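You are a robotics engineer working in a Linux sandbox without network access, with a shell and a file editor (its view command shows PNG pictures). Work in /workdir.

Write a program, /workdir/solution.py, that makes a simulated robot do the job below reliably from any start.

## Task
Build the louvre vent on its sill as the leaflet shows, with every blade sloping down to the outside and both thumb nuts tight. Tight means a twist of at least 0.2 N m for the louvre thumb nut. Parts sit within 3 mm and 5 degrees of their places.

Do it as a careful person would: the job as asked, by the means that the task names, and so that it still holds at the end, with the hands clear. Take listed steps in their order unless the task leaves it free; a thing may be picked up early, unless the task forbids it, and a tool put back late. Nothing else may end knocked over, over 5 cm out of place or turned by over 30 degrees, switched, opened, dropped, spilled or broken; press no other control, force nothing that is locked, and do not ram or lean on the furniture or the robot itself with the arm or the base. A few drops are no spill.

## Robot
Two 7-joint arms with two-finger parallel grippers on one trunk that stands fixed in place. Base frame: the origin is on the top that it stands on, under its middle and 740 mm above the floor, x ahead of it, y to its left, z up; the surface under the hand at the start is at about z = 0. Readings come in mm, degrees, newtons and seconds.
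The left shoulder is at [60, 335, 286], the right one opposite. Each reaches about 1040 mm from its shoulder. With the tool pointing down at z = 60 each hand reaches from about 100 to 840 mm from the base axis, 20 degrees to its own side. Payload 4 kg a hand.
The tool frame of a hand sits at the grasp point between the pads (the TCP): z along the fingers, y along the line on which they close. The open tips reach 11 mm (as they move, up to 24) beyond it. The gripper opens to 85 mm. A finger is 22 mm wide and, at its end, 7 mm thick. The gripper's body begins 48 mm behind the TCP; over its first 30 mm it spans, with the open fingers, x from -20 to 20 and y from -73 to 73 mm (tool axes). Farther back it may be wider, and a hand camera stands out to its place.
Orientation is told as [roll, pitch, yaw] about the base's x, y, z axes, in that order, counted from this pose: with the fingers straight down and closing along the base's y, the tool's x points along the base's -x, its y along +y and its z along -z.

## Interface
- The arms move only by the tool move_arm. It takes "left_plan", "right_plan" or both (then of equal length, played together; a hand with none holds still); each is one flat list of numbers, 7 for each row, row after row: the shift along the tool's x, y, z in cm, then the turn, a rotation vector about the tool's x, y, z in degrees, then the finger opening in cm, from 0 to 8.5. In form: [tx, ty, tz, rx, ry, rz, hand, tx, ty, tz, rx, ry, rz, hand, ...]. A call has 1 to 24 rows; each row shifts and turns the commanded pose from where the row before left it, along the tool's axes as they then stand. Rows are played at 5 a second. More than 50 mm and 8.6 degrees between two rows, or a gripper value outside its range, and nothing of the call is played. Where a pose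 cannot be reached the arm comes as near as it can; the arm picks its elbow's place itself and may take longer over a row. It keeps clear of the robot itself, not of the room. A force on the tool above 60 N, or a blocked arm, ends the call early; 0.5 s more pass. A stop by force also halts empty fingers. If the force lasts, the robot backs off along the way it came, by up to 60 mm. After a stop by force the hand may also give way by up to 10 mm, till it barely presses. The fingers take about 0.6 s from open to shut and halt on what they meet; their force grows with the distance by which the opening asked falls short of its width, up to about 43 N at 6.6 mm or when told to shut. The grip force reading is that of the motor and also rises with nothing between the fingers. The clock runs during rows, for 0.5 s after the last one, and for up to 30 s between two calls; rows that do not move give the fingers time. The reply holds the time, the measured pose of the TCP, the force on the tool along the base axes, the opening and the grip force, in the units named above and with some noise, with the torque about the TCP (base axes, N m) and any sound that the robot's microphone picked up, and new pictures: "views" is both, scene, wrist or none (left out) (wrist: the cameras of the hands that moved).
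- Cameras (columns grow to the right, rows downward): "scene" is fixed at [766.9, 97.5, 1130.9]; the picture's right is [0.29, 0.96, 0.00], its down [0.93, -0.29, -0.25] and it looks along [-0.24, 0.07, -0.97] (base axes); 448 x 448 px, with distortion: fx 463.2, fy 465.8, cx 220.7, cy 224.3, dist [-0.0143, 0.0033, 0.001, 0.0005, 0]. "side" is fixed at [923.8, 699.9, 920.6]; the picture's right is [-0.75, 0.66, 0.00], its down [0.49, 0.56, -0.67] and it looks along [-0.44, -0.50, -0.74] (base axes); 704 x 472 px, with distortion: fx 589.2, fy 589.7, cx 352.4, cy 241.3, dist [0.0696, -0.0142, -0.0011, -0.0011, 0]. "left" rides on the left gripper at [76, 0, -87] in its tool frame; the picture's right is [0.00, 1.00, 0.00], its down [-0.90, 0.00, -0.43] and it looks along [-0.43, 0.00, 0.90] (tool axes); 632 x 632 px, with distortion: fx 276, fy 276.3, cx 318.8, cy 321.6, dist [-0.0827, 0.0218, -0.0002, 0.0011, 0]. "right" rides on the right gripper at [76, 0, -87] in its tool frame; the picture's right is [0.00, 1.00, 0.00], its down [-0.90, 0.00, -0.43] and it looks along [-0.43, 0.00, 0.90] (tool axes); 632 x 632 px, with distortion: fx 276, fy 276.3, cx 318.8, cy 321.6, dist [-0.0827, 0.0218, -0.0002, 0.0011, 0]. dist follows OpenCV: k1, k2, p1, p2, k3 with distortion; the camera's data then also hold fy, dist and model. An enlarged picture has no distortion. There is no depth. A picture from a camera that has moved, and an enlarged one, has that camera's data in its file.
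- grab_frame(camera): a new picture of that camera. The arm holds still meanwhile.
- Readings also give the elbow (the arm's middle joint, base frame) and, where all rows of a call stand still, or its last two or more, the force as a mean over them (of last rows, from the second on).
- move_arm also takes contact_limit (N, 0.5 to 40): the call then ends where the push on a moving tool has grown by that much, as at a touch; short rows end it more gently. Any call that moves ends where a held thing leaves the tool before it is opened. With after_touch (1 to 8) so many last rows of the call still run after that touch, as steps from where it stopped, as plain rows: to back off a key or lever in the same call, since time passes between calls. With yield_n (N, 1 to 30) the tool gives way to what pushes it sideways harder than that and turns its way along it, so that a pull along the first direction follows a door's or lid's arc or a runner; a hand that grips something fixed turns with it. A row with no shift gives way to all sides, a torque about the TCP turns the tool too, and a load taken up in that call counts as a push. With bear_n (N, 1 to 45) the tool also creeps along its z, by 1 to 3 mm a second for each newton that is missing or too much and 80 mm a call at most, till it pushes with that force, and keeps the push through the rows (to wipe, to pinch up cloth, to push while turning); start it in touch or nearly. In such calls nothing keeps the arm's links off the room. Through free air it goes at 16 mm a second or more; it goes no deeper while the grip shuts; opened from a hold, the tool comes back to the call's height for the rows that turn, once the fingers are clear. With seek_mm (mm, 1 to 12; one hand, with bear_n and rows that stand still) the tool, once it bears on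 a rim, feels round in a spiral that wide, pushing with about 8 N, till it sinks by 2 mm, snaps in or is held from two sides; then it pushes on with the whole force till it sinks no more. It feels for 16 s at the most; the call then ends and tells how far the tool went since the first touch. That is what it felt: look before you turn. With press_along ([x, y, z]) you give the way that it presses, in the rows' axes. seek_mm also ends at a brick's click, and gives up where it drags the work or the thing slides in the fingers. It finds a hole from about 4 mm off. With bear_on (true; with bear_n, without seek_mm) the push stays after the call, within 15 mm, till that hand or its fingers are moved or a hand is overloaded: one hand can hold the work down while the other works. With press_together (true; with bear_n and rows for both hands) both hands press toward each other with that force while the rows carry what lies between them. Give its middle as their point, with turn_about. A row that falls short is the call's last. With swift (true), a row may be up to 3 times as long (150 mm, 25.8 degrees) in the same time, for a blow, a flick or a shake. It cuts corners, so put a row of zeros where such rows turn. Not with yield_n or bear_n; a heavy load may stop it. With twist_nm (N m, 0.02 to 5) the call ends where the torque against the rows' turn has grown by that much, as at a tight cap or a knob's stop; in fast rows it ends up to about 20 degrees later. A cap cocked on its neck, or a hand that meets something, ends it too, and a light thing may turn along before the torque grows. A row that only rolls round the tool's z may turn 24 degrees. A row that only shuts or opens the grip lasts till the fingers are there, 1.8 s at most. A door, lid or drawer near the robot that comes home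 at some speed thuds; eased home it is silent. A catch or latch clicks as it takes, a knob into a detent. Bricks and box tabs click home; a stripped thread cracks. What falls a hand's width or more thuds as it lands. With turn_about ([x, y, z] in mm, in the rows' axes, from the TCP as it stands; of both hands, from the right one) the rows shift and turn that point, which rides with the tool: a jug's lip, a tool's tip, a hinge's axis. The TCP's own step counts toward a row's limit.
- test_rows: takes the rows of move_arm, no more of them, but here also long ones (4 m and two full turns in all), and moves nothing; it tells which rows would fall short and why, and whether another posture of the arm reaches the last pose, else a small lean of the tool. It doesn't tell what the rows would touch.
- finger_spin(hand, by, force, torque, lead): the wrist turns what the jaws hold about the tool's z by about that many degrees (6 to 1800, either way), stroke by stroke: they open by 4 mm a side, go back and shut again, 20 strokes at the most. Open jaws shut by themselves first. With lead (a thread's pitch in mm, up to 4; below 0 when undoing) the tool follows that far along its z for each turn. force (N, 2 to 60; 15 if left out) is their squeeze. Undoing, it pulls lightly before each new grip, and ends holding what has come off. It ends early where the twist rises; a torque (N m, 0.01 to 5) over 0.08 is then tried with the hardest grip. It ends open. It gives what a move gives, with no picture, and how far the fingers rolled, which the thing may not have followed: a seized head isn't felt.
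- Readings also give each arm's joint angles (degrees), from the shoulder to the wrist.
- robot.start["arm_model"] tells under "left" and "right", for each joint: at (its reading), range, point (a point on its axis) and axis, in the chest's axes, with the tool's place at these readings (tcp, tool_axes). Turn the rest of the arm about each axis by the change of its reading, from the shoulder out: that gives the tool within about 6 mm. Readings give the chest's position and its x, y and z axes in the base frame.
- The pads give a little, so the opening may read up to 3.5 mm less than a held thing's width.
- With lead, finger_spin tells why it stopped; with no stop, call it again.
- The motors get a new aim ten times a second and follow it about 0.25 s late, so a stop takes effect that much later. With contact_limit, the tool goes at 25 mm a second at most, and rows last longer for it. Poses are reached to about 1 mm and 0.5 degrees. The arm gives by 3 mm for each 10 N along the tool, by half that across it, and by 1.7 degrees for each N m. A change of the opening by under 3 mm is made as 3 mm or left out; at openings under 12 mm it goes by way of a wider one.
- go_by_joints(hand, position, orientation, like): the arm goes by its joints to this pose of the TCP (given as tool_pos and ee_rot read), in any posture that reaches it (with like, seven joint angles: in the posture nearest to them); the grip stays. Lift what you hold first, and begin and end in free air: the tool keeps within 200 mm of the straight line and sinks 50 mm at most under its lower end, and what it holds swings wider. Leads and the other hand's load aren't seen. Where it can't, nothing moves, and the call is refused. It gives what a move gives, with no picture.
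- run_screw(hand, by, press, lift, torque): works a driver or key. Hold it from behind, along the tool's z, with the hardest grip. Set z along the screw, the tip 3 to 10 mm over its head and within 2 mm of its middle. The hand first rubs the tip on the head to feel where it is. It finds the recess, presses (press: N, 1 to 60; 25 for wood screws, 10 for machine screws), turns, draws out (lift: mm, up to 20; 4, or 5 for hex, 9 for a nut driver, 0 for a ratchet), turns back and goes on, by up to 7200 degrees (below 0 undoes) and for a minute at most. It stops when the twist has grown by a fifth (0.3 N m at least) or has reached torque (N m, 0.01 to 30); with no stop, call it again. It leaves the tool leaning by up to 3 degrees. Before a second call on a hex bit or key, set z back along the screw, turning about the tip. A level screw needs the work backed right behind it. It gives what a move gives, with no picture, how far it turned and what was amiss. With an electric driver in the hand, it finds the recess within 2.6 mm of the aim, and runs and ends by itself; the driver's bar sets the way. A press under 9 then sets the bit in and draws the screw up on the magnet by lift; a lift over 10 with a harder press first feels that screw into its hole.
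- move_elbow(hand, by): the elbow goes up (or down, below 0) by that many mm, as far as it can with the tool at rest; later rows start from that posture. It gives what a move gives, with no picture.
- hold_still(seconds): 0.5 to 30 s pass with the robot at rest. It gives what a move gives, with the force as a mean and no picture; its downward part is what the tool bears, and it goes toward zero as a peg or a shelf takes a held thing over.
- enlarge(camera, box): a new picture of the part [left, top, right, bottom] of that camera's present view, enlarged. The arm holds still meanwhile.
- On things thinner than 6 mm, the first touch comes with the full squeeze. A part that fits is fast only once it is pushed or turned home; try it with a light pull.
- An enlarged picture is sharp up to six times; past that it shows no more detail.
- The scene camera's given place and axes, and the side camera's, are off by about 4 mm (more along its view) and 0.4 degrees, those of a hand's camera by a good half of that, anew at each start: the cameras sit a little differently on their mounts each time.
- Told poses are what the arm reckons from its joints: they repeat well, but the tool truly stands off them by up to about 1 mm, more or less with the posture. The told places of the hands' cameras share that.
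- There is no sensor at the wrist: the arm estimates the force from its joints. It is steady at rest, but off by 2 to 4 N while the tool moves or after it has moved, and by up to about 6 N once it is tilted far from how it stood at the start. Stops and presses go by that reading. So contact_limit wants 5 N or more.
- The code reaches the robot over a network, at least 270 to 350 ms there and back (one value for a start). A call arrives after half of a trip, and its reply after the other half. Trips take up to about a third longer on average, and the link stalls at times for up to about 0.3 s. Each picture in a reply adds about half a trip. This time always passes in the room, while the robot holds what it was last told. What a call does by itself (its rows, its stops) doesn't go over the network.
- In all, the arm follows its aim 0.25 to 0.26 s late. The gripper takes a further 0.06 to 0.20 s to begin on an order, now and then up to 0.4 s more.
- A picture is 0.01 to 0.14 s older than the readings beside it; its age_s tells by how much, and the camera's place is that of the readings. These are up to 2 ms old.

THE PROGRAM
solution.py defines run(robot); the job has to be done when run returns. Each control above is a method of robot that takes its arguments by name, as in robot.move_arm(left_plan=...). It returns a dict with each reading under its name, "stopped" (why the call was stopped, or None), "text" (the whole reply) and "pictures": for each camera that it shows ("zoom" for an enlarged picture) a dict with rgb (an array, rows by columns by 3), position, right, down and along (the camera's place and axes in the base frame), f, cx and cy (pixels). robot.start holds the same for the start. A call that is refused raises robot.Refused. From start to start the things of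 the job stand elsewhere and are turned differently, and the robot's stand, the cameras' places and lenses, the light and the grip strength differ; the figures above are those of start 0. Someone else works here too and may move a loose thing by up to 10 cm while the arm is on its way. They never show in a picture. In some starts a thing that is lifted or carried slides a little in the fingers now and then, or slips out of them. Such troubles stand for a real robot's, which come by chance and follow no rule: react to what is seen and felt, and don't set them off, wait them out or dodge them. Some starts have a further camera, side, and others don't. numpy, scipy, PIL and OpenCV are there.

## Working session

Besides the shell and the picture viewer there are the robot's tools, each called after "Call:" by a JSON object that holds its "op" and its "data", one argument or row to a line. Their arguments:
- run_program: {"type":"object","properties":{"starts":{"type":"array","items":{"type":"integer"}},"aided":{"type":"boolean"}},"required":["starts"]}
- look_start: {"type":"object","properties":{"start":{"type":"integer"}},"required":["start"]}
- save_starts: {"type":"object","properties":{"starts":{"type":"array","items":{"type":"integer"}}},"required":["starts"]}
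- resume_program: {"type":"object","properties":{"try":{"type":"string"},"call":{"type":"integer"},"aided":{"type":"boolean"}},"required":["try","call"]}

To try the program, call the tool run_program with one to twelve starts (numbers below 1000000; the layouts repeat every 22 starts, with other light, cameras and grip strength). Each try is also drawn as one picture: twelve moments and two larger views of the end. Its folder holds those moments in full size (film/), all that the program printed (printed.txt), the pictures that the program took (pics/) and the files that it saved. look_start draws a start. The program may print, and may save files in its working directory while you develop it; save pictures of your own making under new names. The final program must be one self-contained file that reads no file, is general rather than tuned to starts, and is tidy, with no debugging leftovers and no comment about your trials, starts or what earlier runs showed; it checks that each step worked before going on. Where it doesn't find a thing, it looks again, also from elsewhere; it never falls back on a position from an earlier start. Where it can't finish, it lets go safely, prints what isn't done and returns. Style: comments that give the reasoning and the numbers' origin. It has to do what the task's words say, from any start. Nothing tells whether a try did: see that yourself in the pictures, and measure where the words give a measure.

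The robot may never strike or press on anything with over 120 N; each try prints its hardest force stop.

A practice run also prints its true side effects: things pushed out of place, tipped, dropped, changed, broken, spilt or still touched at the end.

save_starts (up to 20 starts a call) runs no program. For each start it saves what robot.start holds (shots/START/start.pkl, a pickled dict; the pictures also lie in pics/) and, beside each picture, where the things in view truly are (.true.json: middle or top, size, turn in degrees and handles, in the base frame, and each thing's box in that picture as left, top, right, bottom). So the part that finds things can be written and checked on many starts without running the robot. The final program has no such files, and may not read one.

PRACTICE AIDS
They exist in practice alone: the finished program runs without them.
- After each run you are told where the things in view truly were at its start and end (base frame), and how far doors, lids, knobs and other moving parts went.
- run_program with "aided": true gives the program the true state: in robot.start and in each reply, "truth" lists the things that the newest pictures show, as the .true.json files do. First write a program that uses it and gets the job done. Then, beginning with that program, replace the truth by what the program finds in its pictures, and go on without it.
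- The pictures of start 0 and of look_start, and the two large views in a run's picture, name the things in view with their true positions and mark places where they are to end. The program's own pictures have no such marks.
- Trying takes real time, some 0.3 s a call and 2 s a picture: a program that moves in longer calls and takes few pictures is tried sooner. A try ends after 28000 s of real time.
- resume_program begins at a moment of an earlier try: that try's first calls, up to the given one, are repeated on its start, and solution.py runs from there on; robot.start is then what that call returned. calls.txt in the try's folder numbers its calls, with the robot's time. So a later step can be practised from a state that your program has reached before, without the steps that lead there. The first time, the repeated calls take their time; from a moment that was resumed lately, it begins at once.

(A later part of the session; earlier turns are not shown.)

```bash
cd /workdir && sed -n 1320,1800p final_preview.py
```

```text
WRIST = 309.5           # from the TCP back to the wrist joint
WRIST_REACH = 685.0     # from the shoulder, with the elbow still bent by 40 degrees
STEEPEST = 62.0         # the most that the tool may lean from straight down

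Grasp = collections.namedtuple('Grasp', 'tool width opening merit')     # tool: in the part's frame
Way = collections.namedtuple('Way', 'poses merit')                      # the part's poses; the last is its place
Plan = collections.namedtuple('Plan', 'merit arm start grasp way pick place')    # pick, place: postures


def pinches(point, closing, width, straight, leans, beyond, merit=1.0, aside=0.0, room=8.0):
    """Grasps round a point, both ways round, leant about the closing line from the straight
    approach, with the tips that far beyond the point and room to spare on either side."""
    grasps = []
    for lean, side in itertools.product(leans, (1, -1)):
        z = turn(closing, lean)[:3, :3] @ straight
        x = np.cross(closing, z)
        tool = pose(point + (beyond - tip_reach(width)) * z + aside * x, np.array([side * x, side * closing, z]).T)
        grasps.append(Grasp(tool, width, width + 2 * room, merit))
    return grasps


def edge_on(grasp):
    """Whether this is a blade held by its faces, of which the hand's camera sees only one edge."""
    return grasp.width < 10


def edge_marks(grasp):
    """The places on that edge that tell how the blade sits, in the tool frame: the corner that is
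    farthest to the camera's side, and a point next to the pads."""
    corners = carry(inverse(grasp.tool), [(x, 0, z) for x in (-101, 101) for z in (0, 45)])
    sight = corners - CAMERA[:3, 3]
    corner = corners[np.argmax(sight[:, 0] / sight[:, 2])]
    top = carry(inverse(grasp.tool), [(grasp.tool[0, 3] + 30 * np.sign(grasp.tool[0, 0]), 0, 45)])[0]
    return np.array([corner, top])


@functools.cache
def grasps_of(kind, fitting):
    """The ways to hold a part for fitting it, or else all: the others right a fallen part."""
    around, spare = range(0, 360, 15), []
    if kind.endswith('holder'):
        grasps = pinches(20 * Z, Y, 40, -Z, range(-90, 91, 5), 8)
        point = np.array([SHAPES[kind].middle[0], 0, 18])
        spare = pinches(point, Y, 40, -Z, around, 5, 0.8) + pinches(point + (0, 6, -5), X, 31, -Z, around, 4, 0.6)
    elif kind == 'blade':
        def by_faces(places, leans):
            return [g for x in places for lean in leans
                    for g in pinches(x * X + 35 * Z, Y, 4.5, -Z, [lean], 10, (1 - abs(x) / 150) * (1 - abs(lean) / 150))]

        def by_edges(places, leans):
            # The tips stay a millimetre above a table on which it lies flat.
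            return [g for x in places for lean in leans
                    for g in pinches(x * X + 22.5 * Z, Z, 45, -Y, [lean], 1.2, 0.4 - abs(x) / 400 - abs(lean) / 400, room=5)]

        # For fitting, a corner has to be in the camera's view, which reaches 49 degrees off its axis.
        grasps = [g for g in by_faces((0, -25, 25, -50, 50), (0, -15, 15, -30, 30))
                  if unit(carry(inverse(CAMERA), edge_marks(g)[0]))[2] > np.cos(np.radians(46))]
        grasps += by_edges((0, -25, 25), [0])
        spare = by_faces((0, -40, 40, -80, 80), range(-60, 61, 20)) + by_edges((-55, 55, -85, 85), (0, -25, 25))
    elif kind == 'channel':
        grasps = pinches(np.array([-3, 0, 145]), Y, 45, -Z, range(-30, 31, 15), 15)
        spare = pinches(np.array([0, 0, 135]), Y, 45, -Z, around, 5, 0.8)
        spare += pinches(80 * Z, Y, 45, -Z, [s * lean for s in (-1, 1) for lean in (60, 75, 90)], 5, 0.5)
        spare += [g for s in (-1, 1) for z, leans in ((135, (30, 45, 60)), (80, (60, 75, 90)))
                  for g in pinches(np.array([0, 10 * s, z]), X, 32, -Z, -s * np.array(leans), 5, 0.6 if z > 80 else 0.5)]
    elif kind == 'head':
        def across(x, lean):
            # Leaning, the tips stay higher, so that their corners clear the table.
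            return pinches(x * X + 6 * Z, Y, 52, -Z, [lean], 3.5 - abs(lean) / 6.5, (1 - abs(x) / 100) * (1 - abs(lean) / 40))

        # Held 20 mm off its middle toward the hand's camera, one of its holes is in that camera's view.
        grasps = [g for x in (-20, 20) for lean in (0, -15, 15) for g in across(x, lean) if g.tool[0, 0] * x > 0]
        spare = [g for x in (0, -45, 45) for lean in (0, -15, 15, -30, 30) for g in across(x, lean)]
    else:
        grasps = pinches(11 * Z, Y, 26.4, -Z, [0], 7)
        spare = pinches(11 * Z, Y, 26.4, -Z, around, 3, 0.8)
        spare += [g for aside in (-7, 7) for g in pinches(11 * Z, Y, 26.4, -Z, around, 1, 0.4, aside)]
    return [g for g in grasps + ([] if fitting else spare)
            if hand_clearance(g.tool[None], hand_boxes(g.width)[6:], SHAPES[kind].boxes, -np.inf)[0] > 3]


def blade_seat(level, lean=45.0):
    """A blade with its lower edge in the holders' notch (at y -14, z 4), leaning to the inside."""
    return shift(0, -14, SILL_TOP + level * PITCH + 4) @ turn(X, lean) @ shift(z=2.25) @ turn(X, -2 * lean)


def seat_of(kind, side, level):
    """Where a part belongs, in the sill's frame."""
    if kind == 'blade':
        return blade_seat(level)
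    if kind == 'channel':
        return shift(side * (POST_X - 4), 0, SILL_TOP) @ turn(Z, 90 + 90 * side)
    return shift(side * POST_X, 0, {'head': HEAD_FOOT, 'nut': NUT_FOOT}.get(kind, SILL_TOP + level * PITCH))


def ways_to(kind, side, level):
    """The ways by which a part may come to its place, in the sill's frame."""
    seat = seat_of(kind, side, level)
    over = shift(side * POST_X, 0, STUD_TOP + 4)
    if kind == 'blade':
        # Where the hand has no room to lean all the way, the blade tips onto its ledges as it is let go.
        return [Way([shift(z=40) @ blade_seat(level, lean) @ turn(Z, yaw), blade_seat(level, lean) @ turn(Z, yaw)], merit)
                for lean, merit in ((45, 1.0), (35, 0.75), (25, 0.5)) for yaw in (0, 180)]
    if kind == 'channel':
        return [Way([seat @ shift(-35, 0, 1.5), seat], 1.0)]
    if kind == 'head':
        # It comes from the side, so that it does not hide the frame from the camera.
        return [Way([T @ turn(Z, yaw) for T in (shift(0, y, 10) @ over, over, seat)], 1.0) for yaw in (0, 180) for y in (-75, 75)]
    if kind == 'nut':
        on = shift(z=THREAD_START - NUT_FOOT) @ seat
        return [Way([T @ turn(Z, yaw) for T in (over, on, on @ turn(Z, -120))], 1.0) for yaw in range(0, 360, 30)]
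    return [Way([over, seat], 1.0)]


def way_down(T):
    """The way by which a part is set down on the table."""
    return Way([shift(z=25) @ T, T], 1.0)


def lean_of(tool):
    return float(np.degrees(np.arccos(np.clip(-tool[2, 2], -1, 1))))


def held_boxes(shape, grasp):
    return move_boxes(inverse(grasp.tool), shape.boxes)


def lifted(tool, boxes):
    """The pose straight above, from which the hand and these boxes on it can travel.  Far from
    both shoulders the hand leans back up there, or the arm would be too short."""
    toward = SHOULDER * [1, np.sign(tool[1, 3]), 1] - tool[:3, 3]
    for lean in range(0, 31, 5):
        T = pose(tool[:3, 3], turn(unit(np.cross(Z, toward)), lean)[:3, :3] @ tool[:3, :3])
        T = shift(z=max(HIGH - hand_clearance(T[None], boxes, (), most=np.inf)[0], 10)) @ T
        if np.linalg.norm(carry(T, -WRIST * Z) - toward - tool[:3, 3]) < WRIST_REACH:
            break
    return T


def way_in(shape, grasp, poses):
    """The tool's poses as it brings a part through these poses from the height of travel."""
    tools = [T @ grasp.tool for T in poses]
    return [lifted(tools[0], np.r_[hand_boxes(grasp.width), held_boxes(shape, grasp)])] + tools


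def way_out(grasp, tool):
    """The open hand's poses as it leaves a part: a finger under the part is drawn out first."""
    clear = tool @ shift(z=-30) if abs(tool[2, 1]) > 0.2 else shift(z=30) @ tool
    return [tool, clear, lifted(clear, hand_boxes(grasp.opening))]


def room_for(grasp, tools, obstacles):
    """How freely the hand passes through these poses: 1 with room to spare, 0 where it would touch.
    The pads often have to come close to something; that must not hide how close the rest comes."""
    poses = line_of(tools, 14)
    boxes = hand_boxes(grasp.opening)
    pads = np.r_[boxes[:2], hand_boxes(grasp.width)[:2]]
    if hand_clearance(poses, pads, ()).min() < 0.9:
        return 0.0
    close = hand_clearance(poses, pads, obstacles, -np.inf, 10).min()
    wide = hand_clearance(poses, boxes[2:], obstacles, 0, 22).min()
    return float(np.sqrt(ramp(close, 1, 8) * ramp(wide, 4, 22)))


def plans(arms, part, grasps, starts, ways, things, loose):
    """The choices of an arm, a start pose, a grasp and a way that bring a part to its place, best
    first.  Each check can only lower a choice's merit, so only the leading choice is checked on."""
    obstacles = np.concatenate([POLE] + [t.boxes() for t in things if t is not part])
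    movable = np.concatenate([POLE] + [t.boxes() for t in loose if t is not part])
    ways = [way for way in ways if hand_clearance(line_of([shift(z=HIGH) @ way.poses[0]] + way.poses, 20),
                                                  part.shape.boxes, movable, -np.inf).min() > 4]

    @functools.cache
    def path(g, s=None, w=None):
        tools = way_in(part.shape, grasps[g], [starts[s]] if w is None else ways[w].poses)
        return tools if w is None else tools + way_out(grasps[g], tools[-1])[1:]

    @functools.cache
    def room(g, **end):
        return room_for(grasps[g], path(g, **end), np.r_[obstacles, BASES])

    @functools.cache
    def posture(a, g, **end):
        other = PARKING[-arms[a].side]
        q, merit = best_posture(arms[a], path(g, **end), np.r_[obstacles, other])
        return q, merit * room_for(grasps[g], path(g, **end), other)

    choices = []
    for g, grasp in enumerate(grasps):
        leans = [[lean_of(T @ grasp.tool) for T in poses] for poses in (starts, [way.poses[-1] for way in ways])]
        for (s, first), (w, _) in itertools.product(*([(k, v) for k, v in enumerate(x) if v < STEEPEST] for x in leans)):
            choices += [(-grasp.merit * ways[w].merit * (1 - (first / 100) ** 2), 0, a, s, g, w) for a in range(len(arms))]
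    heapq.heapify(choices)
    while choices:
        merit, checked, a, s, g, w = heapq.heappop(choices)
        if checked == -4:
            yield Plan(-merit, arms[a], starts[s], grasps[g], ways[w], posture(a, g, s=s)[0], posture(a, g, w=w)[0])
            continue
        # The end with fewer poses goes first: one check there tells about many choices.
        end = {'s': s} if (checked % 2 == 0) == (len(starts) <= len(ways)) else {'w': w}
        factor = room(g, **end) if checked > -2 else np.sqrt(max(posture(a, g, **end)[1], 0))
        if factor > 0:
            heapq.heappush(choices, (merit * factor, checked - 1, a, s, g, w))


def viewpoints(target, far):
    """Tool poses whose camera has the target that far off, in the part of its picture that is free
    of the fingers."""
    poses = []
    for (lean, bearing), roll in itertools.product([(0, 0)] + [(28, b) for b in range(0, 360, 60)], range(0, 360, 45)):
        axes = turn(Z, bearing) @ turn(Y, lean) @ turn(Z, roll - bearing) @ pose(axes=DOWN)
        poses.append(pose(target) @ axes @ shift(z=-far) @ turn(Y, 8) @ pose(-CAMERA[:3, 3]))
    return np.array(poses)


# ---------------------------------------------------------------------------- knowing the table

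KIT = {'channel': 2, 'head': 1, 'grey holder': 4, 'black holder': 4, 'nut': 2}
LEAFLET_TOP = 265.0
# Places to look at, for the left hand; the right one takes their mirror images.  A picture from
# 460 mm up takes in half a metre square or more: the first two cover most of what an arm reaches.
OUTLOOKS = (((280, 130), (480, 330)), ((560, 80), (320, 430)), ((200, 200), (660, 330)))
# Scores of match: a part that is there gives 0.35 to 0.85, bare table or another thing under 0.25.
SURE, LIKELY, GONE = 0.45, 0.25, 0.15
SEARCHES = 4    # for one missing part


def within_reach(place):
    """Whether a part could lie at this place and a hand could take it there."""
    far = np.linalg.norm(np.array([place[0], abs(place[1])]) - SHOULDER[:2])
    return place[0] > -150 and far < 830 and point_gaps(place[None], np.r_[POLE, BASES]).min() > 5


class Table:
    """What is where on the table, and the arms' ways above it."""

    def __init__(self, robot):
        self.robot = robot
        self.arms = [Arm(robot, 'left'), Arm(robot, 'right')]
        self.random = np.random.default_rng(0)
        self.things = []        # all that is known, but for what a hand holds
        self.loose = []         # those of them that are still to be fitted
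        self.fitted = []        # and those that are, in the leaflet's order
        self.missing = []       # parts to be looked for, with the pose in which they were last known
        self.floor = LEAFLET_TOP    # the height that travel keeps above; lower once the leaflet is found
        self.sill = None
        self.spots = None       # places that are surely on the table
        self.slots = []         # the poses of the blades in their rack

    def others(self, thing):
        return [t for t in self.things if t is not thing]

    def obstacles(self):
        return np.concatenate([POLE] + [t.boxes() for t in self.things])

    def hiding(self, thing, pictures):
        return in_the_way(self.others(thing), thing.shape, thing.pose, pictures)

    def add(self, part):
        self.things.append(part)
        self.loose.append(part)

    def remove(self, part):
        self.things = self.others(part)
        self.loose = [t for t in self.loose if t is not part]
        self.fitted = [t for t in self.fitted if t is not part]

    def lose(self, part):
        self.remove(part)
        self.missing.append(part)

    def other_arm(self, arm):
        return self.arms[arm is self.arms[0]]

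    def travel(self, arm, posture):
        """Takes the arm to a posture above all things, the other arm having made room."""
        self.park(self.other_arm(arm))
        self.swing(arm, posture)

    def swing(self, arm, posture):
        obstacles = np.r_[self.obstacles(), self.other_arm(arm).boxes()]
        for q in route(arm, posture, obstacles, self.random, self.floor):
            arm.go_by_joints(q)

    def park(self, arm):
        if not arm.parked:
            self.swing(arm, best_posture(arm, [PARKED[arm.side]], POLE)[0])
            arm.parked = True

    def look(self, arm, around=None):
        """A picture from the hand, with what the robot hides in it marked."""
        picture = arm.picture(around)
        picture.bias = arm.bias
        own = move_boxes(arm.tool, np.r_[hand_boxes(round(arm.gap))[:7], arm.load])
        pole = [box((-20, 20), (-20, 20), (z, z + 100)) for z in range(0, 800, 100)]
        for b in np.r_[own, self.other_arm(arm).boxes(), BASES, POLE[1:], pole]:
            picture.cover(box_corners(b))
        return picture

    def views(self, arm, target, far, count, size=None, whim=5):
        """Pictures of the target from that far, with the hand turned differently for each; with a
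        size, enlarged to take in so many mm round it.  Fewer if the arm cannot get there.
        With more whim, the first view is less often the plain one from above."""
        obstacles = np.r_[self.obstacles(), PARKING[-arm.side]]
        poses = viewpoints(target, far)
        poses = poses[hand_clearance(poses, hand_boxes(85), np.r_[obstacles, BASES], self.floor) > 28]
        eyes = (poses @ CAMERA)[:, :3, 3]
        clear = np.array([not blocked(target[None], eye, [s for t in self.things if point_gaps(target[None], t.boxes()).min() > 5
                                                         for s in t.solids()])[0] for eye in eyes])
        pictures = []
        if len(poses):
            q, miss = arm.chain.postures(poses, np.zeros(len(poses)))
            merit = posture_merit(arm, q, miss, obstacles)
            fresh = np.array([300 - 3 * lean_of(T) for T in poses]) - np.abs(q[:, 6]) / 10 + self.random.uniform(0, whim, len(q))
            while len(pictures) < count and merit.max() > 0.3:
                best = np.argmax((merit > 0.3) * merit * fresh * np.where(clear, 1, 0.2))
                merit[best] = 0
                try:
                    self.travel(arm, q[best])
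                except Trouble as trouble:
                    print(f'a view is left out: {trouble}')
                    continue
                pictures.append(self.look(arm, size and target + block(*[(-size, size)] * 3)))
                unlike = [angle(T, poses[best]) + np.linalg.norm(eye - eyes[best]) / 3 for T, eye in zip(poses, eyes)]
                fresh = np.minimum(fresh, unlike) if len(pictures) > 1 else np.array(unlike)
        return pictures

    def close_views(self, target, size=None, count=3, whim=5):
        """Pictures of a place, by the arm that is nearest or already at work."""
        pictures = []
        for arm in sorted(self.arms, key=lambda a: np.linalg.norm(target - a.chain.shoulder) + 200 * a.parked):
            pictures += self.views(arm, target, 360, count - len(pictures), size, whim)
        return pictures

    def overview(self, arm, places):
        return [p for x, y in places for p in self.views(arm, np.array([x, arm.side * y, 0]), 460, 1)]

    def survey(self):
        """Finds the sill, the leaflet and all parts, and the cameras' true seats on the hands."""
        for arm in self.arms:
            if arm.tool[2, 3] < 330:
                arm.move(pose(np.r_[arm.tool[:2, 3], 330], arm.tool[:3, :3]), contact_limit=15)
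        seen, outlooks = {arm: self.overview(arm, OUTLOOKS[0]) for arm in self.arms}, list(OUTLOOKS[1:])

        def insist(kind, find, sure, least):
            """Adds what find gives, having looked from further places as long as it was in doubt."""
            while True:
                score, T = (find(sum(seen.values(), [])) or [(0, None)])[0]
                if score > sure or not outlooks:
                    break
                places = outlooks.pop(0)
                for arm in self.arms:
                    seen[arm] += self.overview(arm, places)
            if score < least:
                raise Trouble(f'the {kind} is nowhere to be seen')
            self.things.append(Thing(kind, T))
            return self.things[-1]

        self.sill = insist('sill', lambda pictures: detect(pictures, 'sill', (350, 0), 550, 1), 0.3, GONE)
        poses = []
        for arm in self.arms:
            seen[arm] += self.views(arm, self.sill.middle(), 330, 4)
            poses.append(self.calibrate(arm, seen[arm]))
        self.sill.pose = between(*poses, 0.5)
        for arm, T in zip(self.arms, poses):
            arm.bias = T @ inverse(self.sill.pose)
        insist('leaflet', find_leaflet, 1.25, 1)
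        self.floor = CEILING
        middle = self.sill.middle()
        rack = insist('rack', lambda pictures: detect(pictures, 'rack', middle, 560, 1, things=self.things), SURE, LIKELY)
        for y in SLOTS:
            self.add(Thing('blade', rack.pose @ shift(0, y, RACK_FLOOR)))
        pictures = sum(seen.values(), [])
        for kind, count in KIT.items():
            found = detect(pictures, kind, middle, 560, count + 1, things=self.things)
            for score, T in (found + [(0, self.sill.pose)] * count)[:count]:
                (self.add if score > SURE else self.missing.append)(Thing(kind, T))
        for part in self.loose:
            self.locate(part, best_views(pictures, part.shape, part.pose, self.hiding(part, pictures)), 4)
        self.slots = [t.pose for t in self.loose if t.kind == 'blade']
        # Whatever lies between the things that stand on the table is table too.
        hull = ConvexHull([t.middle()[:2] for t in self.things]).equations
        grid = np.array(list(itertools.product(range(0, 900, 20), range(-600, 600, 20), [0.0])))
        self.spots = grid[(grid[:, :2] @ hull[:, :2].T + hull[:, 2]).max(1) < 0]

    def calibrate(self, arm, pictures):
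        """Fits the sill and the camera's seat together: seen from all sides, only the true seat
        puts the sill in one place."""
        shape = self.sill.shape
        fits = []
        for flip in (0, 180):
            for picture in pictures:
                picture.set_fix(np.eye(4))
            T = home_in(pictures, shape, self.sill.pose @ turn(Z, flip), Z, (X, Y), 9, 2, finest=1.5)[1]
            T, share = refine(pictures, shape, T, (5, 5, 0.5, 0, 0, 2), 8, calibrate=True)
            fits.append((share, T, inverse(pictures[0].told) @ pictures[0].frame))
        share, self.sill.pose, arm.fix = max(fits, key=lambda f: f[0])
        for picture in pictures:
            picture.set_fix(arm.fix)
        return self.sill.pose

    def locate(self, part, pictures, reach):
        """Fits a resting part within reach of where it was.  False if it is not there."""
        if not pictures:
            return False
        others = self.hiding(part, pictures)
        turns = not spins_freely(part.kind, part.pose)
        score, T = home_in(pictures, part.shape, part.pose, Z, (X, Y), reach, turns * np.degrees(reach / part.shape.radius), others)
        T, share = refine(pictures, part.shape, T, (2, 2, 0, 0, 0, 2 * turns), 2, others, pose(part.middle()))
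        if score > LIKELY and share > 0.6 or score > SURE and len(pictures) > 1 or part.faint and score > GONE and share > 0.45:
            part.pose = T
            return True
        return False

    def watch(self, pictures):
        """Notes as missing each loose part whose place these pictures show without it."""
        near = np.array(list(itertools.product((-2, 0, 2), (-2, 0, 2), [0])))
        # A blade lies loose on its ledges till the next holders are on.
        for part in [t for t in self.loose + [t for t in self.fitted[-1:] if t.kind == 'blade'] if not t.faint]:
            others = self.hiding(part, pictures)
            scores = [match(p, part.shape, part.pose, near, 1.5 / p.scale(part.middle()) + 1, others).max() for p in pictures
                      if p.scale(part.middle()) > 0.5 and in_sight(p, part.shape, part.pose, others) > 0.7]
            if scores and max(scores) < GONE:
                self.lose(part)

    def hunt(self):
        """Looks for the missing parts: round where they were last, then everywhere.  Each new
        search for a part looks from other sides."""
        wanted = [part for part in self.missing if part.searches < SEARCHES]
        for part in wanted:
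            if part in self.missing:
                middle = part.middle() * [1, 1, 0]
                pictures = self.close_views(middle + 30 * Z, 170 if part.searches % 2 else None,
                                            5 if part.searches else 4, 5 + 150 * part.searches)
                part.searches += 1
                self.watch(pictures)
                self.pick_out(pictures, middle, 260, askew=True)
        if any(part in self.missing for part in wanted):
            pictures = [p for arm in self.arms for p in self.overview(arm, sum(OUTLOOKS, ()))]
            self.watch(pictures)
            self.pick_out(pictures, np.array([400, 0, 0]), 640)

    def pick_out(self, pictures, middle, reach, askew=False):
        """Goes to what looks like a missing part in these pictures, and takes a close look.
        With askew, a part is also looked for that does not lie on the bare table."""
        tried = []
        for part in list(self.missing):
            found = [f for rest in resting(part.kind) for f in detect(pictures, part.kind, middle, reach, 2, rest, self.things)]
            if askew and max(found, key=lambda f: f[0], default=[0])[0] < SURE:
                found += detect_askew(pictures, part.kind, middle, reach, self.things, self.random)[:2]
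            for score, T in sorted(found, key=lambda f: -f[0])[:5]:
                place = carry(T, part.shape.middle)
                # What rolls may get far, but far from the other things it takes a better match to be worth a look.
                least = LIKELY + (0.05 if np.linalg.norm((self.spots - place)[:, :2], axis=1).min() > 250 else -0.05)
                if score > least and within_reach(place) and not any(k == part.kind and np.linalg.norm(place - p) < 25 for k, p in tried):
                    tried.append((part.kind, place))
                    if self.identify(part, T):
                        break

    def identify(self, part, guess):
        """Tells from close by whether the part is where this guess has it, and how it lies."""
        shape = part.shape
        place = carry(guess, shape.middle)
        pictures = self.close_views(place, 0.7 * shape.radius + 15, 4)
        if len(pictures) < 2:
            return False
        others = in_the_way(self.things, shape, guess, pictures)
        rests = [pose(place * [1, 1, 0]) @ T for T in resting(part.kind)]
        fits = [home_in(pictures, shape, T, Z, (X, Y), 14, 0 if spins_freely(part.kind, T) else 180, others) for T in rests]
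        # A pose on the bare table is the likelier one, and is taken unless another fits clearly better.
        askew = detect_askew(pictures, part.kind, place, shape.radius + 25, self.things, self.random)
        askew.append(home_in(pictures, shape, refine(pictures, shape, guess, (2,) * 6, 3, others)[0], Z, (X, Y), 1, 0, others))
        flat = max(fits, key=lambda f: f[0])[1]
        fits += [(score - 0.06, T) for score, T in askew if misfit(shape, T, flat) > 4]
        score, T = max((f for f in fits if can_rest(shape, f[1], self.things)), key=lambda f: f[0], default=(0, guess))
        share = refine(pictures, shape, T, (0.5,) * 6, 2, others)[1]
        if score < LIKELY or share < 0.45:
            return False
        part.faint = np.linalg.norm(part.middle() - carry(T, shape.middle)) < 5
        part.pose, part.searches = T, 0
        self.missing.remove(part)
```

```bash
cd /workdir && sed -n 1800,2070p final_preview.py
```

```text
        self.missing.remove(part)
        self.add(part)
        return True


# ------------------------------------------------------------------------------------- building

STEPS = [step for level in range(4) for step in (('grey holder', 1, level), ('black holder', -1, level), ('blade', 0, level))]
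STEPS += [('channel', 1, 0), ('channel', -1, 0), ('head', 0, 0), ('nut', 1, 0), ('nut', -1, 0)]
GUARD = 14      # N: ends a move through what should be free air; the reading itself is off by up to 6
TOUCH = 8       # N: the least that is surely a touch
SEATED = 3.5    # mm: a touch this near the expected height is the seat; the nearest rim lies 5 mm higher
TIGHT = 0.23    # N m: the 0.2 that is asked, and the noise of the reading; even a weak grip holds that
TIGHTER = 0.35  # N m: a margin on top, as far as the pads hold
TRIES = 14      # moves and searches that one step may take


class Hold:
    """A part that has just been gripped, and how it sits in the fingers from then on."""

    def __init__(self, arm, part, grasp):
        self.arm, self.shape, self.grasp = arm, part.shape, grasp
        self.sits = self.seems = inverse(grasp.tool)    # its pose in the tool frame: truly, and to the camera
        if edge_on(grasp):
            self.gauge(part.pose)

    def pictures(self, margin=0):
        spots = edge_marks(self.grasp)[:, None] if edge_on(self.grasp) else [carry(self.sits, self.shape.corners)]
        spots = [np.r_[spot, spot + margin * (X + Z), spot - margin * X] for spot in spots]
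        return [self.arm.picture(carry(self.arm.tool, spot)) for spot in spots]

    def gauge(self, resting_pose):
        """Edge on, depth is told only by the edge's width, with an error of some mm.  But while the
        blade still rests, its height is known, and so its corner tells where it is lengthwise.
        The error stays the same: from then on only what changes counts."""
        def along_pads(T):
            return inverse(self.grasp.tool @ twist(apart(self.grasp.tool, inverse(T) @ tool) * [1, 0, 1, 0, 1, 0]))

        pictures, tool = self.pictures(), self.arm.tool
        T = refine(pictures, self.shape, tool @ along_pads(resting_pose), (0, 1, 0, 0.5, 0, 0.5), 2)[0]
        shifts = np.outer(np.arange(-10, 10, 0.25), T[:3, 0])
        self.sits = self.seems = along_pads(pose(shifts[match(pictures[0], self.shape, T, shifts, 0.3).argmax()]) @ T)
        self.seems = self.slide(pictures)[0] @ self.sits

    def slide(self, pictures=None):
        """How the part has moved in the tool frame, and the share of its edges that bears that out.
        It can slide and turn only along the pads."""
        pictures, tool, shape = pictures or self.pictures(), self.arm.tool, self.shape
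        fingers = [box_planes(b) for b in move_boxes(tool, hand_boxes(self.grasp.width)[:7])]
        x, y, z = tool[:3, :3].T

        def fits_from(slides):
            starts = [home_in(pictures, shape, tool @ T @ self.seems, y, (x, z), 7, 2.5, fingers, 0.4)[1] for T in slides]
            return [refine(pictures, shape, T, (1.5, 0.5, 1.5, 0.3, 2, 0.3), 1.5, fingers, tool) for T in starts]

        if edge_on(self.grasp):
            # A wide search alone can be caught by an edge in the background.
            fits = [refine(pictures, shape, tool @ self.seems, (3, 0.5, 2, 0.3, 3, 0.3), span, fingers, tool) for span in (0.8, 4)]
        else:
            fits = fits_from(turn(Y, degrees) for degrees in range(-10, 11, 5))
            if max(share for _, share in fits) < 0.85:
                # It may have slid as far as the pads reach.
                pictures = self.pictures(20)
                fits = fits_from(shift(across, 0, out) @ turn(Y, degrees)
                                 for across, out, degrees in itertools.product((-12, 0, 12), (0, 12, 24), range(-20, 21, 5)))
        # Of poses that fit about as well, the one that calls for the least slide is the likeliest.
        slides = [(inverse(tool) @ T @ inverse(self.seems), share) for T, share in fits]
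        slide, share = max(slides, key=lambda s: s[1] - (angle(np.eye(4), s[0]) + distance(np.eye(4), s[0])) / 200)
        return slide, share


class Job(Table):
    """The steps of the leaflet."""

    def __init__(self, robot):
        super().__init__(robot)
        self.failed = []            # plans that met something
        self.hold = None            # of the part that was gripped last
        self.setback = self.tipped = False
        self.twists = [1, -1, 1]    # the first nut is tried again once the second has pulled the head down

    # Choosing what to move where.

    def plans(self, part, starts, ways, fitting):
        """The plans for a part, best first; those much like one that has failed come last."""
        def ends(plan):
            return [T @ plan.grasp.tool for T in (plan.start, plan.way.poses[-1])]

        starts, doubtful = [U for T in starts for U in twins(part.kind, T)], []
        for plan in plans(self.arms, part, grasps_of(part.kind, fitting), starts, ways, self.things, self.loose):
            if any(plan.arm is old.arm and all(distance(A, B) < 15 and angle(A, B) < 12 for A, B in zip(ends(plan), ends(old)))
                   for old in self.failed):
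                doubtful.append(plan)
            else:
                yield plan
        yield from doubtful

    def free_spots(self, part):
        """Places on the table with room for this part and a hand, the roomiest first."""
        obstacles = np.concatenate([POLE, BASES] + [t.boxes() for t in self.others(part)])
        size = np.linalg.norm(part.shape.corners[:, :2] - part.shape.middle[:2], axis=1).max()
        room = np.minimum(point_gaps(self.spots, obstacles).min(1), point_gaps(self.spots + 120 * Z, obstacles).min(1))
        spots = []
        for k in np.argsort(-room):
            if room[k] > min(size, 40) + 8 and all(np.linalg.norm(self.spots[k] - spot) > 70 for spot in spots):
                spots.append(self.spots[k])
        return spots[:8]

    def stands(self, part, spot, quarters):
        """The poses in which the part has room on this spot, so many quarter turns off upright.
        For no spot: in the rack's free slots."""
        if spot is None:
            poses = [slot @ turn(Z, yaw) for slot in self.slots for yaw in (0, 180)]
        else:
            poses = [pose(spot) @ turn(Z, yaw) @ T for T in resting(part.kind) if quarter_turns(part.kind, T) == quarters
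                     for yaw in range(0, 360, 45)]
        around = np.concatenate([t.boxes() for t in self.others(part) if spot is not None or t.kind != 'rack'])
        return [T for T in poses if hand_clearance(T[None], part.shape.boxes, around, -np.inf)[0] > (2 if spot is None else 8)]

    def relay(self, part, ways):
        """A plan that sets the part down where it can be taken better, and more upright if it has
        fallen over; or None.  It is worth as much as its worse half."""
        if not next(self.plans(part, [part.pose], [way_down(T) for T in twins(part.kind, part.pose)], False), None):
            return None
        lying = quarter_turns(part.kind, part.pose)
        best = None
        # Failing a quarter turn toward upright, it is moved as it lies to where there is room for that.
        for quarters in sorted({max(lying - 1, 0), lying}):
            for spot in [None] * (part.kind == 'blade') + self.free_spots(part):
                goals = [way_down(T) for T in self.stands(part, spot, quarters - 1)] if quarters else ways
                stands, onward = self.stands(part, spot, quarters), {}
                for plan in itertools.islice(self.plans(part, stands, goals, not quarters), 100):
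                    for T in twins(part.kind, plan.start)[:2]:
                        onward.setdefault(T.round(3).tobytes(), way_down(T)._replace(merit=np.sqrt(plan.merit)))
                # A quarter turn is a gain even where the next move is not yet in sight.
                for T in stands * (quarters < lying):
                    onward.setdefault(T.round(3).tobytes(), way_down(T)._replace(merit=0.3))
                plan = next(self.plans(part, [part.pose], list(onward.values()), False), None)
                if plan and (not best or plan.merit > best.merit):
                    best = plan
                if best and best.merit > 0.2:
                    return best
            if best and best.merit > 0.03:
                break
        return best

    def make_room(self, part, ways):
        """A neighbour that stands in the part's way and a plan that moves it off; or None."""
        def gap(other):
            return min(np.linalg.norm(other.middle() - p) for p in (part.middle(), ways[0].poses[-1][:3, 3]))

        for other in sorted((t for t in self.loose if t is not part), key=gap)[:6]:
            self.remove(other)
            helps = next(self.plans(part, [part.pose], ways, True), None) or self.relay(part, ways)
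            self.add(other)
            if helps:
                spots = sorted(self.free_spots(other), key=lambda spot: -np.linalg.norm(spot - other.middle()))
                aside = [way_down(T)._replace(merit=0.9 ** k) for k, spot in enumerate([None] * (other.kind == 'blade') + spots)
                         for quarters in range(quarter_turns(other.kind, other.pose) + 1)
                         for T in self.stands(other, spot, quarters) if distance(T, other.pose) > 30]
                plan = next(self.plans(other, [other.pose], aside, False), None)
                if plan:
                    return other, plan
        return None

    def choose(self, kind, ways):
        """What to move next toward this step: a part, its plan, and whether that is the step itself."""
        parts = [t for t in self.loose if t.kind == kind]
        options = [(part, next(self.plans(part, [part.pose], ways, True), None)) for part in parts]
        options = [(part, plan, True) for part, plan in options if plan]
        if options and kind == 'blade':
            # The blade next to the sill goes first: the louvre soon stands in the hand's way.
            return min(options, key=lambda o: distance(o[0].pose, self.sill.pose) + 500 * (o[1].merit < 0.1))
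        if options:
            return max(options, key=lambda o: o[1].merit)
        for part in sorted(parts, key=lambda t: quarter_turns(kind, t.pose)):
            plan = self.relay(part, ways)
            if plan:
                return part, plan, False
        for part in parts:
            other = self.make_room(part, ways)
            if other:
                return *other, False
        raise Trouble(f'no way to fit a {kind}' if parts else f'no {kind} is to be found')

    # Moving a part.

    def go(self, arm, *goals, **options):
        """A move that should touch nothing."""
        stopped = arm.move(*goals, contact_limit=GUARD, **options)
        if stopped:
            raise Trouble(f'the {arm.name} hand was stopped: {stopped}')

    def back_out(self, arm):
        """Takes the hand back to the height of travel by the way that it came."""
        while arm.back:
            stopped = all(arm.move(arm.back[-1], contact_limit=force) for force in (GUARD, 25, 35))
            # Next to its own shoulder the arm does not rise all the way; above all things is enough.
            if stopped and hand_clearance(arm.tool[None], np.r_[hand_boxes(round(arm.gap)), arm.load], (), CEILING)[0] < 0:
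                raise Trouble(f'the {arm.name} hand is stuck')
            arm.back.pop()

    def look_round(self, arm):
        """A picture before the hand goes down.  Someone may have moved something into its way."""
        picture, known = self.look(arm), len(self.missing)
        self.watch([picture])
        if len(self.missing) > known:
            raise Trouble(f'a {self.missing[-1].kind} is not where it was')
        return picture

    def pick(self, part, plan):
        arm, grasp = plan.arm, plan.grasp
        part.pose = plan.start
        self.travel(arm, plan.pick)
        arm.back = [arm.tool]
        for height, reach in ((55, 6), (0, 4)):
            if not self.locate(part, [self.look_round(arm)], reach):
                self.failed.append(plan)
                self.lose(part)
                raise Trouble(f'the {part.kind} is not where it was')
            arm.settle()
            arm.back.append(arm.tool)
            stopped = arm.move(shift(z=height) @ part.pose @ grasp.tool, opening=grasp.opening, contact_limit=GUARD)
            if stopped:
                self.failed.append(plan)
                self.lose(part)
                raise Trouble(f'the hand met something over the {part.kind}: {stopped}')
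        arm.move(opening=max(grasp.width - 8, 0), rest=1)
        if not arm.grips(grasp.width):
            gap = arm.gap
            arm.let_go(grasp.opening)
            self.failed.append(plan)
            self.lose(part)
            raise Trouble(f'the fingers closed to {gap} mm on the {part.kind}')
        self.remove(part)
        arm.load, arm.width = held_boxes(part.shape, grasp), grasp.width
        arm.back = [way_in(part.shape, grasp, [part.pose])[0]]
        self.hold = Hold(arm, part, grasp)

    def frame_error(self, picture, without=None):
        """How far this picture puts the sill and what is on it from their known place.  What the
        arm reckons in this posture is off by as much, so goals near the sill are moved alike."""
        built = [t for t in [self.sill] + self.fitted if t is not without]
        others = in_the_way([t for t in self.things if t not in built], self.sill.shape, self.sill.pose, [picture])
        error, share = refine([picture], joined(built), picture.bias, (1, 1, 1, 0.15, 0.15, 0.15), 2, others, picture.frame)
        # A standing frame shows two thirds of its edges or more in their places, a tipped one under half.
        self.tipped |= share < 0.55 and picture.dist is not None and len(self.fitted) <= STEPS.index(('head', 0, 0))
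        return error if share > 0.4 else picture.bias

    def place(self, part, plan, fitting):
        arm, grasp = plan.arm, plan.grasp
        self.travel(arm, plan.place)
        picture = self.look_round(arm)
        error = self.frame_error(picture) if fitting else np.eye(4)
        slide, share = self.hold.slide()
        if fitting and self.tipped:
            raise Trouble('the sill does not stand as it did')
        if fitting and share <= 0.45:
            raise Trouble('it is not seen clearly in the fingers')
        # A small slide is allowed for; but a blade's is hard to measure, and a large one leaves a poor hold.
        if fitting and (np.abs(apart(np.eye(4), slide)) > ((2, 2, 3, 2, 2, 2) if edge_on(grasp) else (15, 4, 12, 4, 20, 4))).any():
            raise Trouble('it has slid in the fingers')
        held = slide @ self.hold.sits if share > 0.45 else self.hold.sits
        goals = [error @ T @ inverse(held) for T in plan.way.poses]
        arm.back = [arm.tool]
        arm.settle()
        self.go(arm, goals[0])
        arm.back.append(goals[0])
        arm.settle()
        (getattr(self, 'fit_' + part.kind.split()[-1]) if fitting else self.set_down)(arm, *goals[1:])
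        arm.let_go(grasp.opening)
```

```bash
cd /workdir && sed -n 2070,2340p final_preview.py
```

```text
        arm.let_go(grasp.opening)
        part.pose = plan.way.poses[-1]
        self.add(part)
        arm.back = way_out(grasp, arm.tool)[:0:-1]

    def carry(self, part, plan, fitting):
        """Brings a part to its place.  One that will not go there is put back."""
        arm = plan.arm
        self.pick(part, plan)
        undo = plan._replace(way=way_down(part.pose), place=plan.pick)
        for goal in (plan, plan, undo, undo):
            try:
                self.back_out(arm)
                self.place(part, goal, fitting and goal is plan)
                break
            except Slipped:
                part.pose = arm.tool @ inverse(plan.grasp.tool)
                self.missing.append(part)
                arm.let_go(plan.grasp.opening)
                raise
            except Trouble as trouble:
                print(f'{part.kind}: {trouble}')
        if arm.width:
            self.put_down(arm)
            self.missing.append(part)
        self.back_out(arm)
        if goal is undo:
            self.failed.append(plan)
            raise Trouble(f'the {part.kind} did not get to its place')

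    def put_down(self, arm):
        """The last resort: what the hand holds goes straight down till it touches, and is let go."""
        arm.back.append(arm.tool)
        arm.move(shift(z=-hand_clearance(arm.tool[None], arm.load, (), most=np.inf)[0] - 2) @ arm.tool, contact_limit=TOUCH)
        arm.let_go(arm.width + 16)

    # Fitting.  Each gets the tool's poses along the rest of the part's way.

    def lower(self, arm, goal):
        """Sets the part down by touch.  Gives how far above the goal it came to rest."""
        arm.move(shift(z=-2) @ goal, step=1.5, contact_limit=TOUCH)
        return arm.tool[2, 3] - goal[2, 3]

    def set_down(self, arm, goal):
        if self.lower(arm, goal) > 6:
            raise Trouble('it meets something on its way down')

    def thread_on(self, arm, goal):
        """Lowers a part over a stud or a post.  Where it lands on a rim, the hand feels round."""
        for _ in range(3):
            if self.lower(arm, goal) < SEATED:
                return
            arm.move(rest=2, bear_n=10, seek_mm=3, press_along=(-arm.tool[2, :3]).tolist())
            arm.settle()
            goal = shift(*(arm.tool - goal)[:2, 3]) @ goal
        if self.lower(arm, goal) > SEATED:
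            raise Trouble('it does not go on')

    def fit_holder(self, arm, seat):
        def above(height):
            return shift(z=height - arm.tool[2, 3]) @ arm.aim

        self.thread_on(arm, shift(z=POST_TOP - 10 - STUD_TOP - 4) @ arm.aim)
        arm.settle()
        # Guided by the post it goes faster, and some rubbing is no stop.
        arm.move(above(min(seat[2, 3] + 5, arm.tool[2, 3])), contact_limit=20)
        self.thread_on(arm, above(seat[2, 3]))

    def fit_blade(self, arm, seat):
        # An end that lands on a holder turns the blade in the fingers, with too little force to be felt.
        before = self.hold.slide()[0]
        for height in (24, 5):
            arm.move(shift(z=height) @ seat, step=3, contact_limit=TOUCH)
            slide, share = self.hold.slide()
            if share < 0.45 or angle(before, slide) > 2.5:
                # The end that has risen stands out farther than was thought; each end has 1.5 mm of play.
                tilts = [(arm.tool @ T @ self.hold.sits)[2, 0] for T in (before, slide)]
                self.hold.sits = self.hold.sits @ shift(1.2 * np.sign(tilts[1] - tilts[0]) * (share > 0.45))
                raise Trouble('it does not go between the holders')
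        if self.lower(arm, seat) > SEATED:
            raise Trouble('it does not get down to its ledges')

    def fit_channel(self, arm, seat):
        inward = unit((seat - arm.tool)[:3, 3] * [1, 1, 0])
        arm.move(pose(inward * 2.5 + Z * 1.5) @ seat, step=2, contact_limit=TOUCH + 2)
        if (seat - arm.tool)[:3, 3] @ inward > 2.5:
            raise Trouble('it does not slide on')
        self.lower(arm, shift(z=-1.5) @ arm.aim)

    def fit_head(self, arm, over, seat):
        self.go(arm, over)
        arm.back.append(over)
        arm.settle()
        self.thread_on(arm, seat)

    def fit_nut(self, arm, on, turned):
        self.thread_on(arm, on)
        # A first part of a turn under a light push starts the thread.
        arm.move(arm.aim @ inverse(on) @ turned, bear_n=5)
        arm.settle()

    def seated(self, part, pictures):
        """Whether most of these pictures show the part in the next seat, as closely as the task asks."""
        shape, verdicts = part.shape, []
        # What sits on a post or a stud cannot be off sideways, and its height is felt better than seen.
        limits = (3, 3, 3, 5, 5, 5) if part.kind in ('blade', 'channel') else (5, 5, 6, 5, 5, 5)
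        for picture in pictures:
            T = self.frame_error(picture) @ self.next_seat()
            others = in_the_way(self.others(part), shape, T, [picture])
            U, share = refine([picture], shape, T, (2, 2, 5, 2, 2, 0) if part.kind == 'nut' else (2,) * 6, 4, others)
            score = match(picture, shape, U, np.zeros((1, 3)), 1.5 / picture.scale(U[:3, 3]), others)[0]
            off = np.abs(apart(T @ pose(shape.middle), U @ pose(shape.middle)))
            # The blade below can pass for a missing one with four fifths of the edges, but it matches poorly.
            enough = 0.6 if part.kind != 'blade' else 0.7 if score > SURE else 0.85
            verdicts.append(share > enough and score > LIKELY and (off < limits).all())
        return 2 * sum(verdicts) > len(verdicts)

    def next_seat(self):
        step = STEPS[len(self.fitted)]
        return self.sill.pose @ (shift(z=THREAD_START - NUT_FOOT - 1) if step[0] == 'nut' else np.eye(4)) @ seat_of(*step)

    def accept(self, part):
        part.pose, part.faint = self.next_seat(), False
        self.remove(part)
        self.things.append(part)
        self.fitted.append(part)

    def advance(self):
        """Does the next step of the leaflet, or a move that prepares it."""
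        step = STEPS[len(self.fitted)]
        for part in self.loose:
            if part.kind == step[0] and misfit(part.shape, part.pose, self.next_seat()) < 3:
                return self.accept(part)    # a search has found it right where it belongs
        ways = [Way([self.sill.pose @ T for T in way.poses], way.merit) for way in ways_to(*step)]
        part, plan, fitting = self.choose(step[0], ways)
        self.carry(part, plan, fitting)
        if fitting:
            if not self.seated(part, [self.look(plan.arm)]):
                self.lose(part)
                raise Trouble(f'the {part.kind} is not seen in its place')
            self.accept(part)

    def right_sill(self):
        """A knock can leave the sill wedged between its stops, tipped by up to 9 degrees.  Fingers
        that shut where a stud belongs push it upright; then they press it down."""
        self.tipped = False
        obstacles = np.concatenate([POLE] + [t.boxes() for t in self.others(self.sill)])
        for side in (1, -1):
            options = []
            for arm, grasp in itertools.product(self.arms, pinches(np.array([side * POST_X, 0, 190]), Y, 6, -Z, (0, -20, 20), 4, room=39)):
                tools = way_out(grasp, self.sill.pose @ grasp.tool)[::-1]
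                posture, merit = best_posture(arm, tools, np.r_[obstacles, PARKING[-arm.side]])
                options.append((merit * room_for(grasp, tools, obstacles), arm, posture, tools[-1]))
            merit, arm, posture, tool = max(options, key=lambda o: o[0])
            if merit > 0:
                self.travel(arm, posture)
                arm.back = [arm.tool]
                self.go(arm, tool, opening=85)
                for opening in (60, 45, 30, 15, 3):
                    arm.move(opening=opening, rest=1)
                arm.move(shift(z=-6) @ tool, step=1.5, contact_limit=TOUCH)
                arm.let_go(40)
                self.back_out(arm)

    def regroup(self):
        """After a setback: the hands come up, and what is missing is looked for, first in its place."""
        for arm in self.arms:
            self.back_out(arm)
        if self.tipped:
            self.right_sill()
        if len(self.fitted) < len(STEPS):
            kind = STEPS[len(self.fitted)][0]
            middle = carry(self.next_seat(), SHAPES[kind].middle)
            for part in [t for t in self.missing if t.kind == kind and np.linalg.norm((t.middle() - middle)[:2]) < 50][:1]:
                if self.seated(part, self.close_views(middle, 0.7 * part.shape.radius + 15)):
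                    self.missing.remove(part)
                    self.accept(part)
        self.hunt()

    def tighten(self, nut):
        """Spins a nut down its stud till it takes the torque, and makes sure that it then sits on the head."""
        plan = next(self.plans(nut, [nut.pose], [way_down(T) for T in twins('nut', nut.pose)], True), None)
        if not plan:
            raise Trouble('no hand gets at the nut')
        arm, grasp = plan.arm, plan.grasp
        self.travel(arm, plan.pick)
        arm.back = [arm.tool]
        error = self.frame_error(self.look(arm), nut)
        picture = self.look(arm, nut.middle() + block(*[(-18, 18)] * 3))
        T, share = refine([picture], nut.shape, error @ plan.start, (1, 1, 3, 0, 0, 0), 4, self.hiding(nut, [picture]))
        if share < 0.5:
            self.lose(nut)
            raise Trouble('the nut is not on its stud')

        def spin(degrees, torque):
            # Strokes that slip let the hand creep off the nut, so each call begins from its middle.
            arm.settle()
            self.go(arm, T @ grasp.tool @ turn(Z, apart(T @ grasp.tool, arm.tool)[5]), opening=grasp.opening)
            stopped = arm.call('finger_spin', hand=arm.name, by=degrees, torque=torque, lead=1)
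            T[2, 3] = max(T[2, 3] - abs(arm.reply['fingers rolled']) / 360, NUT_FOOT)
            return stopped

        # The M6 thread has a pitch of 1 mm: the nut has six turns to go, and a call makes two or three.
        stopped = next(filter(None, (spin(1800, TIGHT) for _ in range(4))), None)
        spin(90, TIGHTER)
        arm.settle()
        arm.let_go(grasp.opening)
        arm.back = way_out(grasp, arm.tool)[:0:-1]
        self.back_out(arm)
        T = refine([self.look(arm, nut.middle() + block(*[(-18, 18)] * 3))], nut.shape, T, (1, 1, 3, 0, 0, 0), 4)[0]
        nut.pose = shift(z=T[2, 3] - nut.pose[2, 3]) @ nut.pose
        slipped_at = re.search(r'about ([\d.]+) N m', str(stopped))
        tight = float(slipped_at[1]) >= TIGHT if slipped_at else 'torque' in str(stopped)
        if not tight or T[2, 3] > NUT_FOOT + 3:
            raise Trouble(f'the nut stands {T[2, 3] - NUT_FOOT:.0f} mm over the head; the turning ended so: {stopped}')

    def build(self):
        self.survey()
        self.setback = bool(self.missing)
        self.carry_on()

    def carry_on(self):
        tries = collections.Counter()
        while self.twists:
            stage = len(self.fitted), len(self.twists)
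            tries[stage] += 1
            if tries[stage] > TRIES:
                raise Trouble('too many tries')
            try:
                if self.setback or self.tipped:
                    self.setback = False
                    self.regroup()
                elif len(self.fitted) < len(STEPS):
                    self.advance()
                else:
                    self.tighten(min(self.fitted[-2:], key=lambda t: distance(t.pose, self.sill.pose @ seat_of('nut', self.twists[0], 0))))
                    self.twists.pop(0)
            except Trouble as trouble:
                print(f'setback: {trouble}')
                self.setback = True

    def withdraw(self):
        """Leaves the hands empty and clear."""
        for arm in self.arms:
            with contextlib.suppress(Trouble):
                if arm.width:
                    self.put_down(arm)
            with contextlib.suppress(Trouble):
                self.back_out(arm)
        for arm in self.arms:
            with contextlib.suppress(Trouble):
                self.park(arm)

    def undone(self):
        parts = [f'{kind} {level + 1}' if kind[-6:] in ('holder', 'blade') else kind for kind, _, level in STEPS[len(self.fitted):]]
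        return ', '.join(parts + ['tightening the nuts'] * bool(self.twists))


def run(robot):
    job = Job(robot)
    try:
        job.build()
    except Exception as trouble:    # whatever has gone wrong, the hands still have to let go and get clear
        print(f'Stopped: {trouble}.')
    job.withdraw()
    print(f'Not done: {job.undone()}.' if job.twists else 'The louvre vent is built and both nuts are tight.')
```

```bash
cd /workdir && ls runs | tail -40; grep -n "slipped\|left the tool" runs/031_start894/printed.txt | head; grep -n "slipped\|left the tool" runs/027_start667/printed.txt | head; cat lg.sh
```

```text
022_start331
022_start332
022_start335
022_start336
022_start342
022_start344
023_start342
024_start342
025_start342
026_start440
026_start443
026_start446
026_start451
026_start454
026_start457
026_start460
027_start661
027_start662
027_start664
027_start665
027_start667
027_start668
027_start669
027_start670
027_start672
027_start673
028_start672
029_start672
030_start672
031_start882
031_start886
031_start887
031_start891
031_start894
031_start895
031_start896
031_start898
031_start899
031_start901
032_start887
167:#119 579s go_by_joints right {'dq': 41} [536.4, -238.8, 272.7] [-0.4, -40.7, 102.1] F [-2.1, 7.4, -3.1] M [-0.42, -0.21, 0.08] gap 31.6 0.1 heard: thud | stopped (right hand): the held thing left the tool; the commanded pose is now the measured one
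169:setback: it slipped out of the right hand
787:[120] setback: it slipped out of the right hand
200:#128 430s move_arm right {'contact_limit': 14} [248.7, -157.5, 165.9] [-0.1, 29.9, 47.3] F [-0.7, 0.3, 2.4] M [0.23, -0.14, 0.04] gap 29.7 0.0 stopped in row 5 (right hand): the held thing left the tool; the commanded pose is now the measured one
202:setback: it slipped out of the right hand
638:[129] setback: it slipped out of the right hand
#!/bin/bash
# lg.sh run from to : compact log between call numbers
python3 - "$@" <<'PY'
import sys,re
run,a,b=sys.argv[1],int(sys.argv[2]),int(sys.argv[3]); brief=len(sys.argv)>4; n=0
for l in open(f'/workdir/runs/{run}/printed.txt'):
    m=re.match(r'#(\d+)',l)
    if m: n=int(m[1])
    if not l.strip() or not a<=n<=b: continue
    if re.match(r'#\d+ (grab_frame|enlarge)',l): continue
    if brief and ('go_by_joints' in l and 'REFUSED' not in l): continue
    l=re.sub(r' M \[[^]]*\]','',l).replace("'contact_limit': ",'cl').replace('move_arm ','').replace('go_by_joints','J').replace('the force on the tool changed by as much as was asked','TOUCH').replace('array','').replace(', ',',')
    l=re.sub(r'; the commanded.*','',l); l=re.sub(r' +',' ',l)
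    print(l.rstrip()[:260])
PY
```

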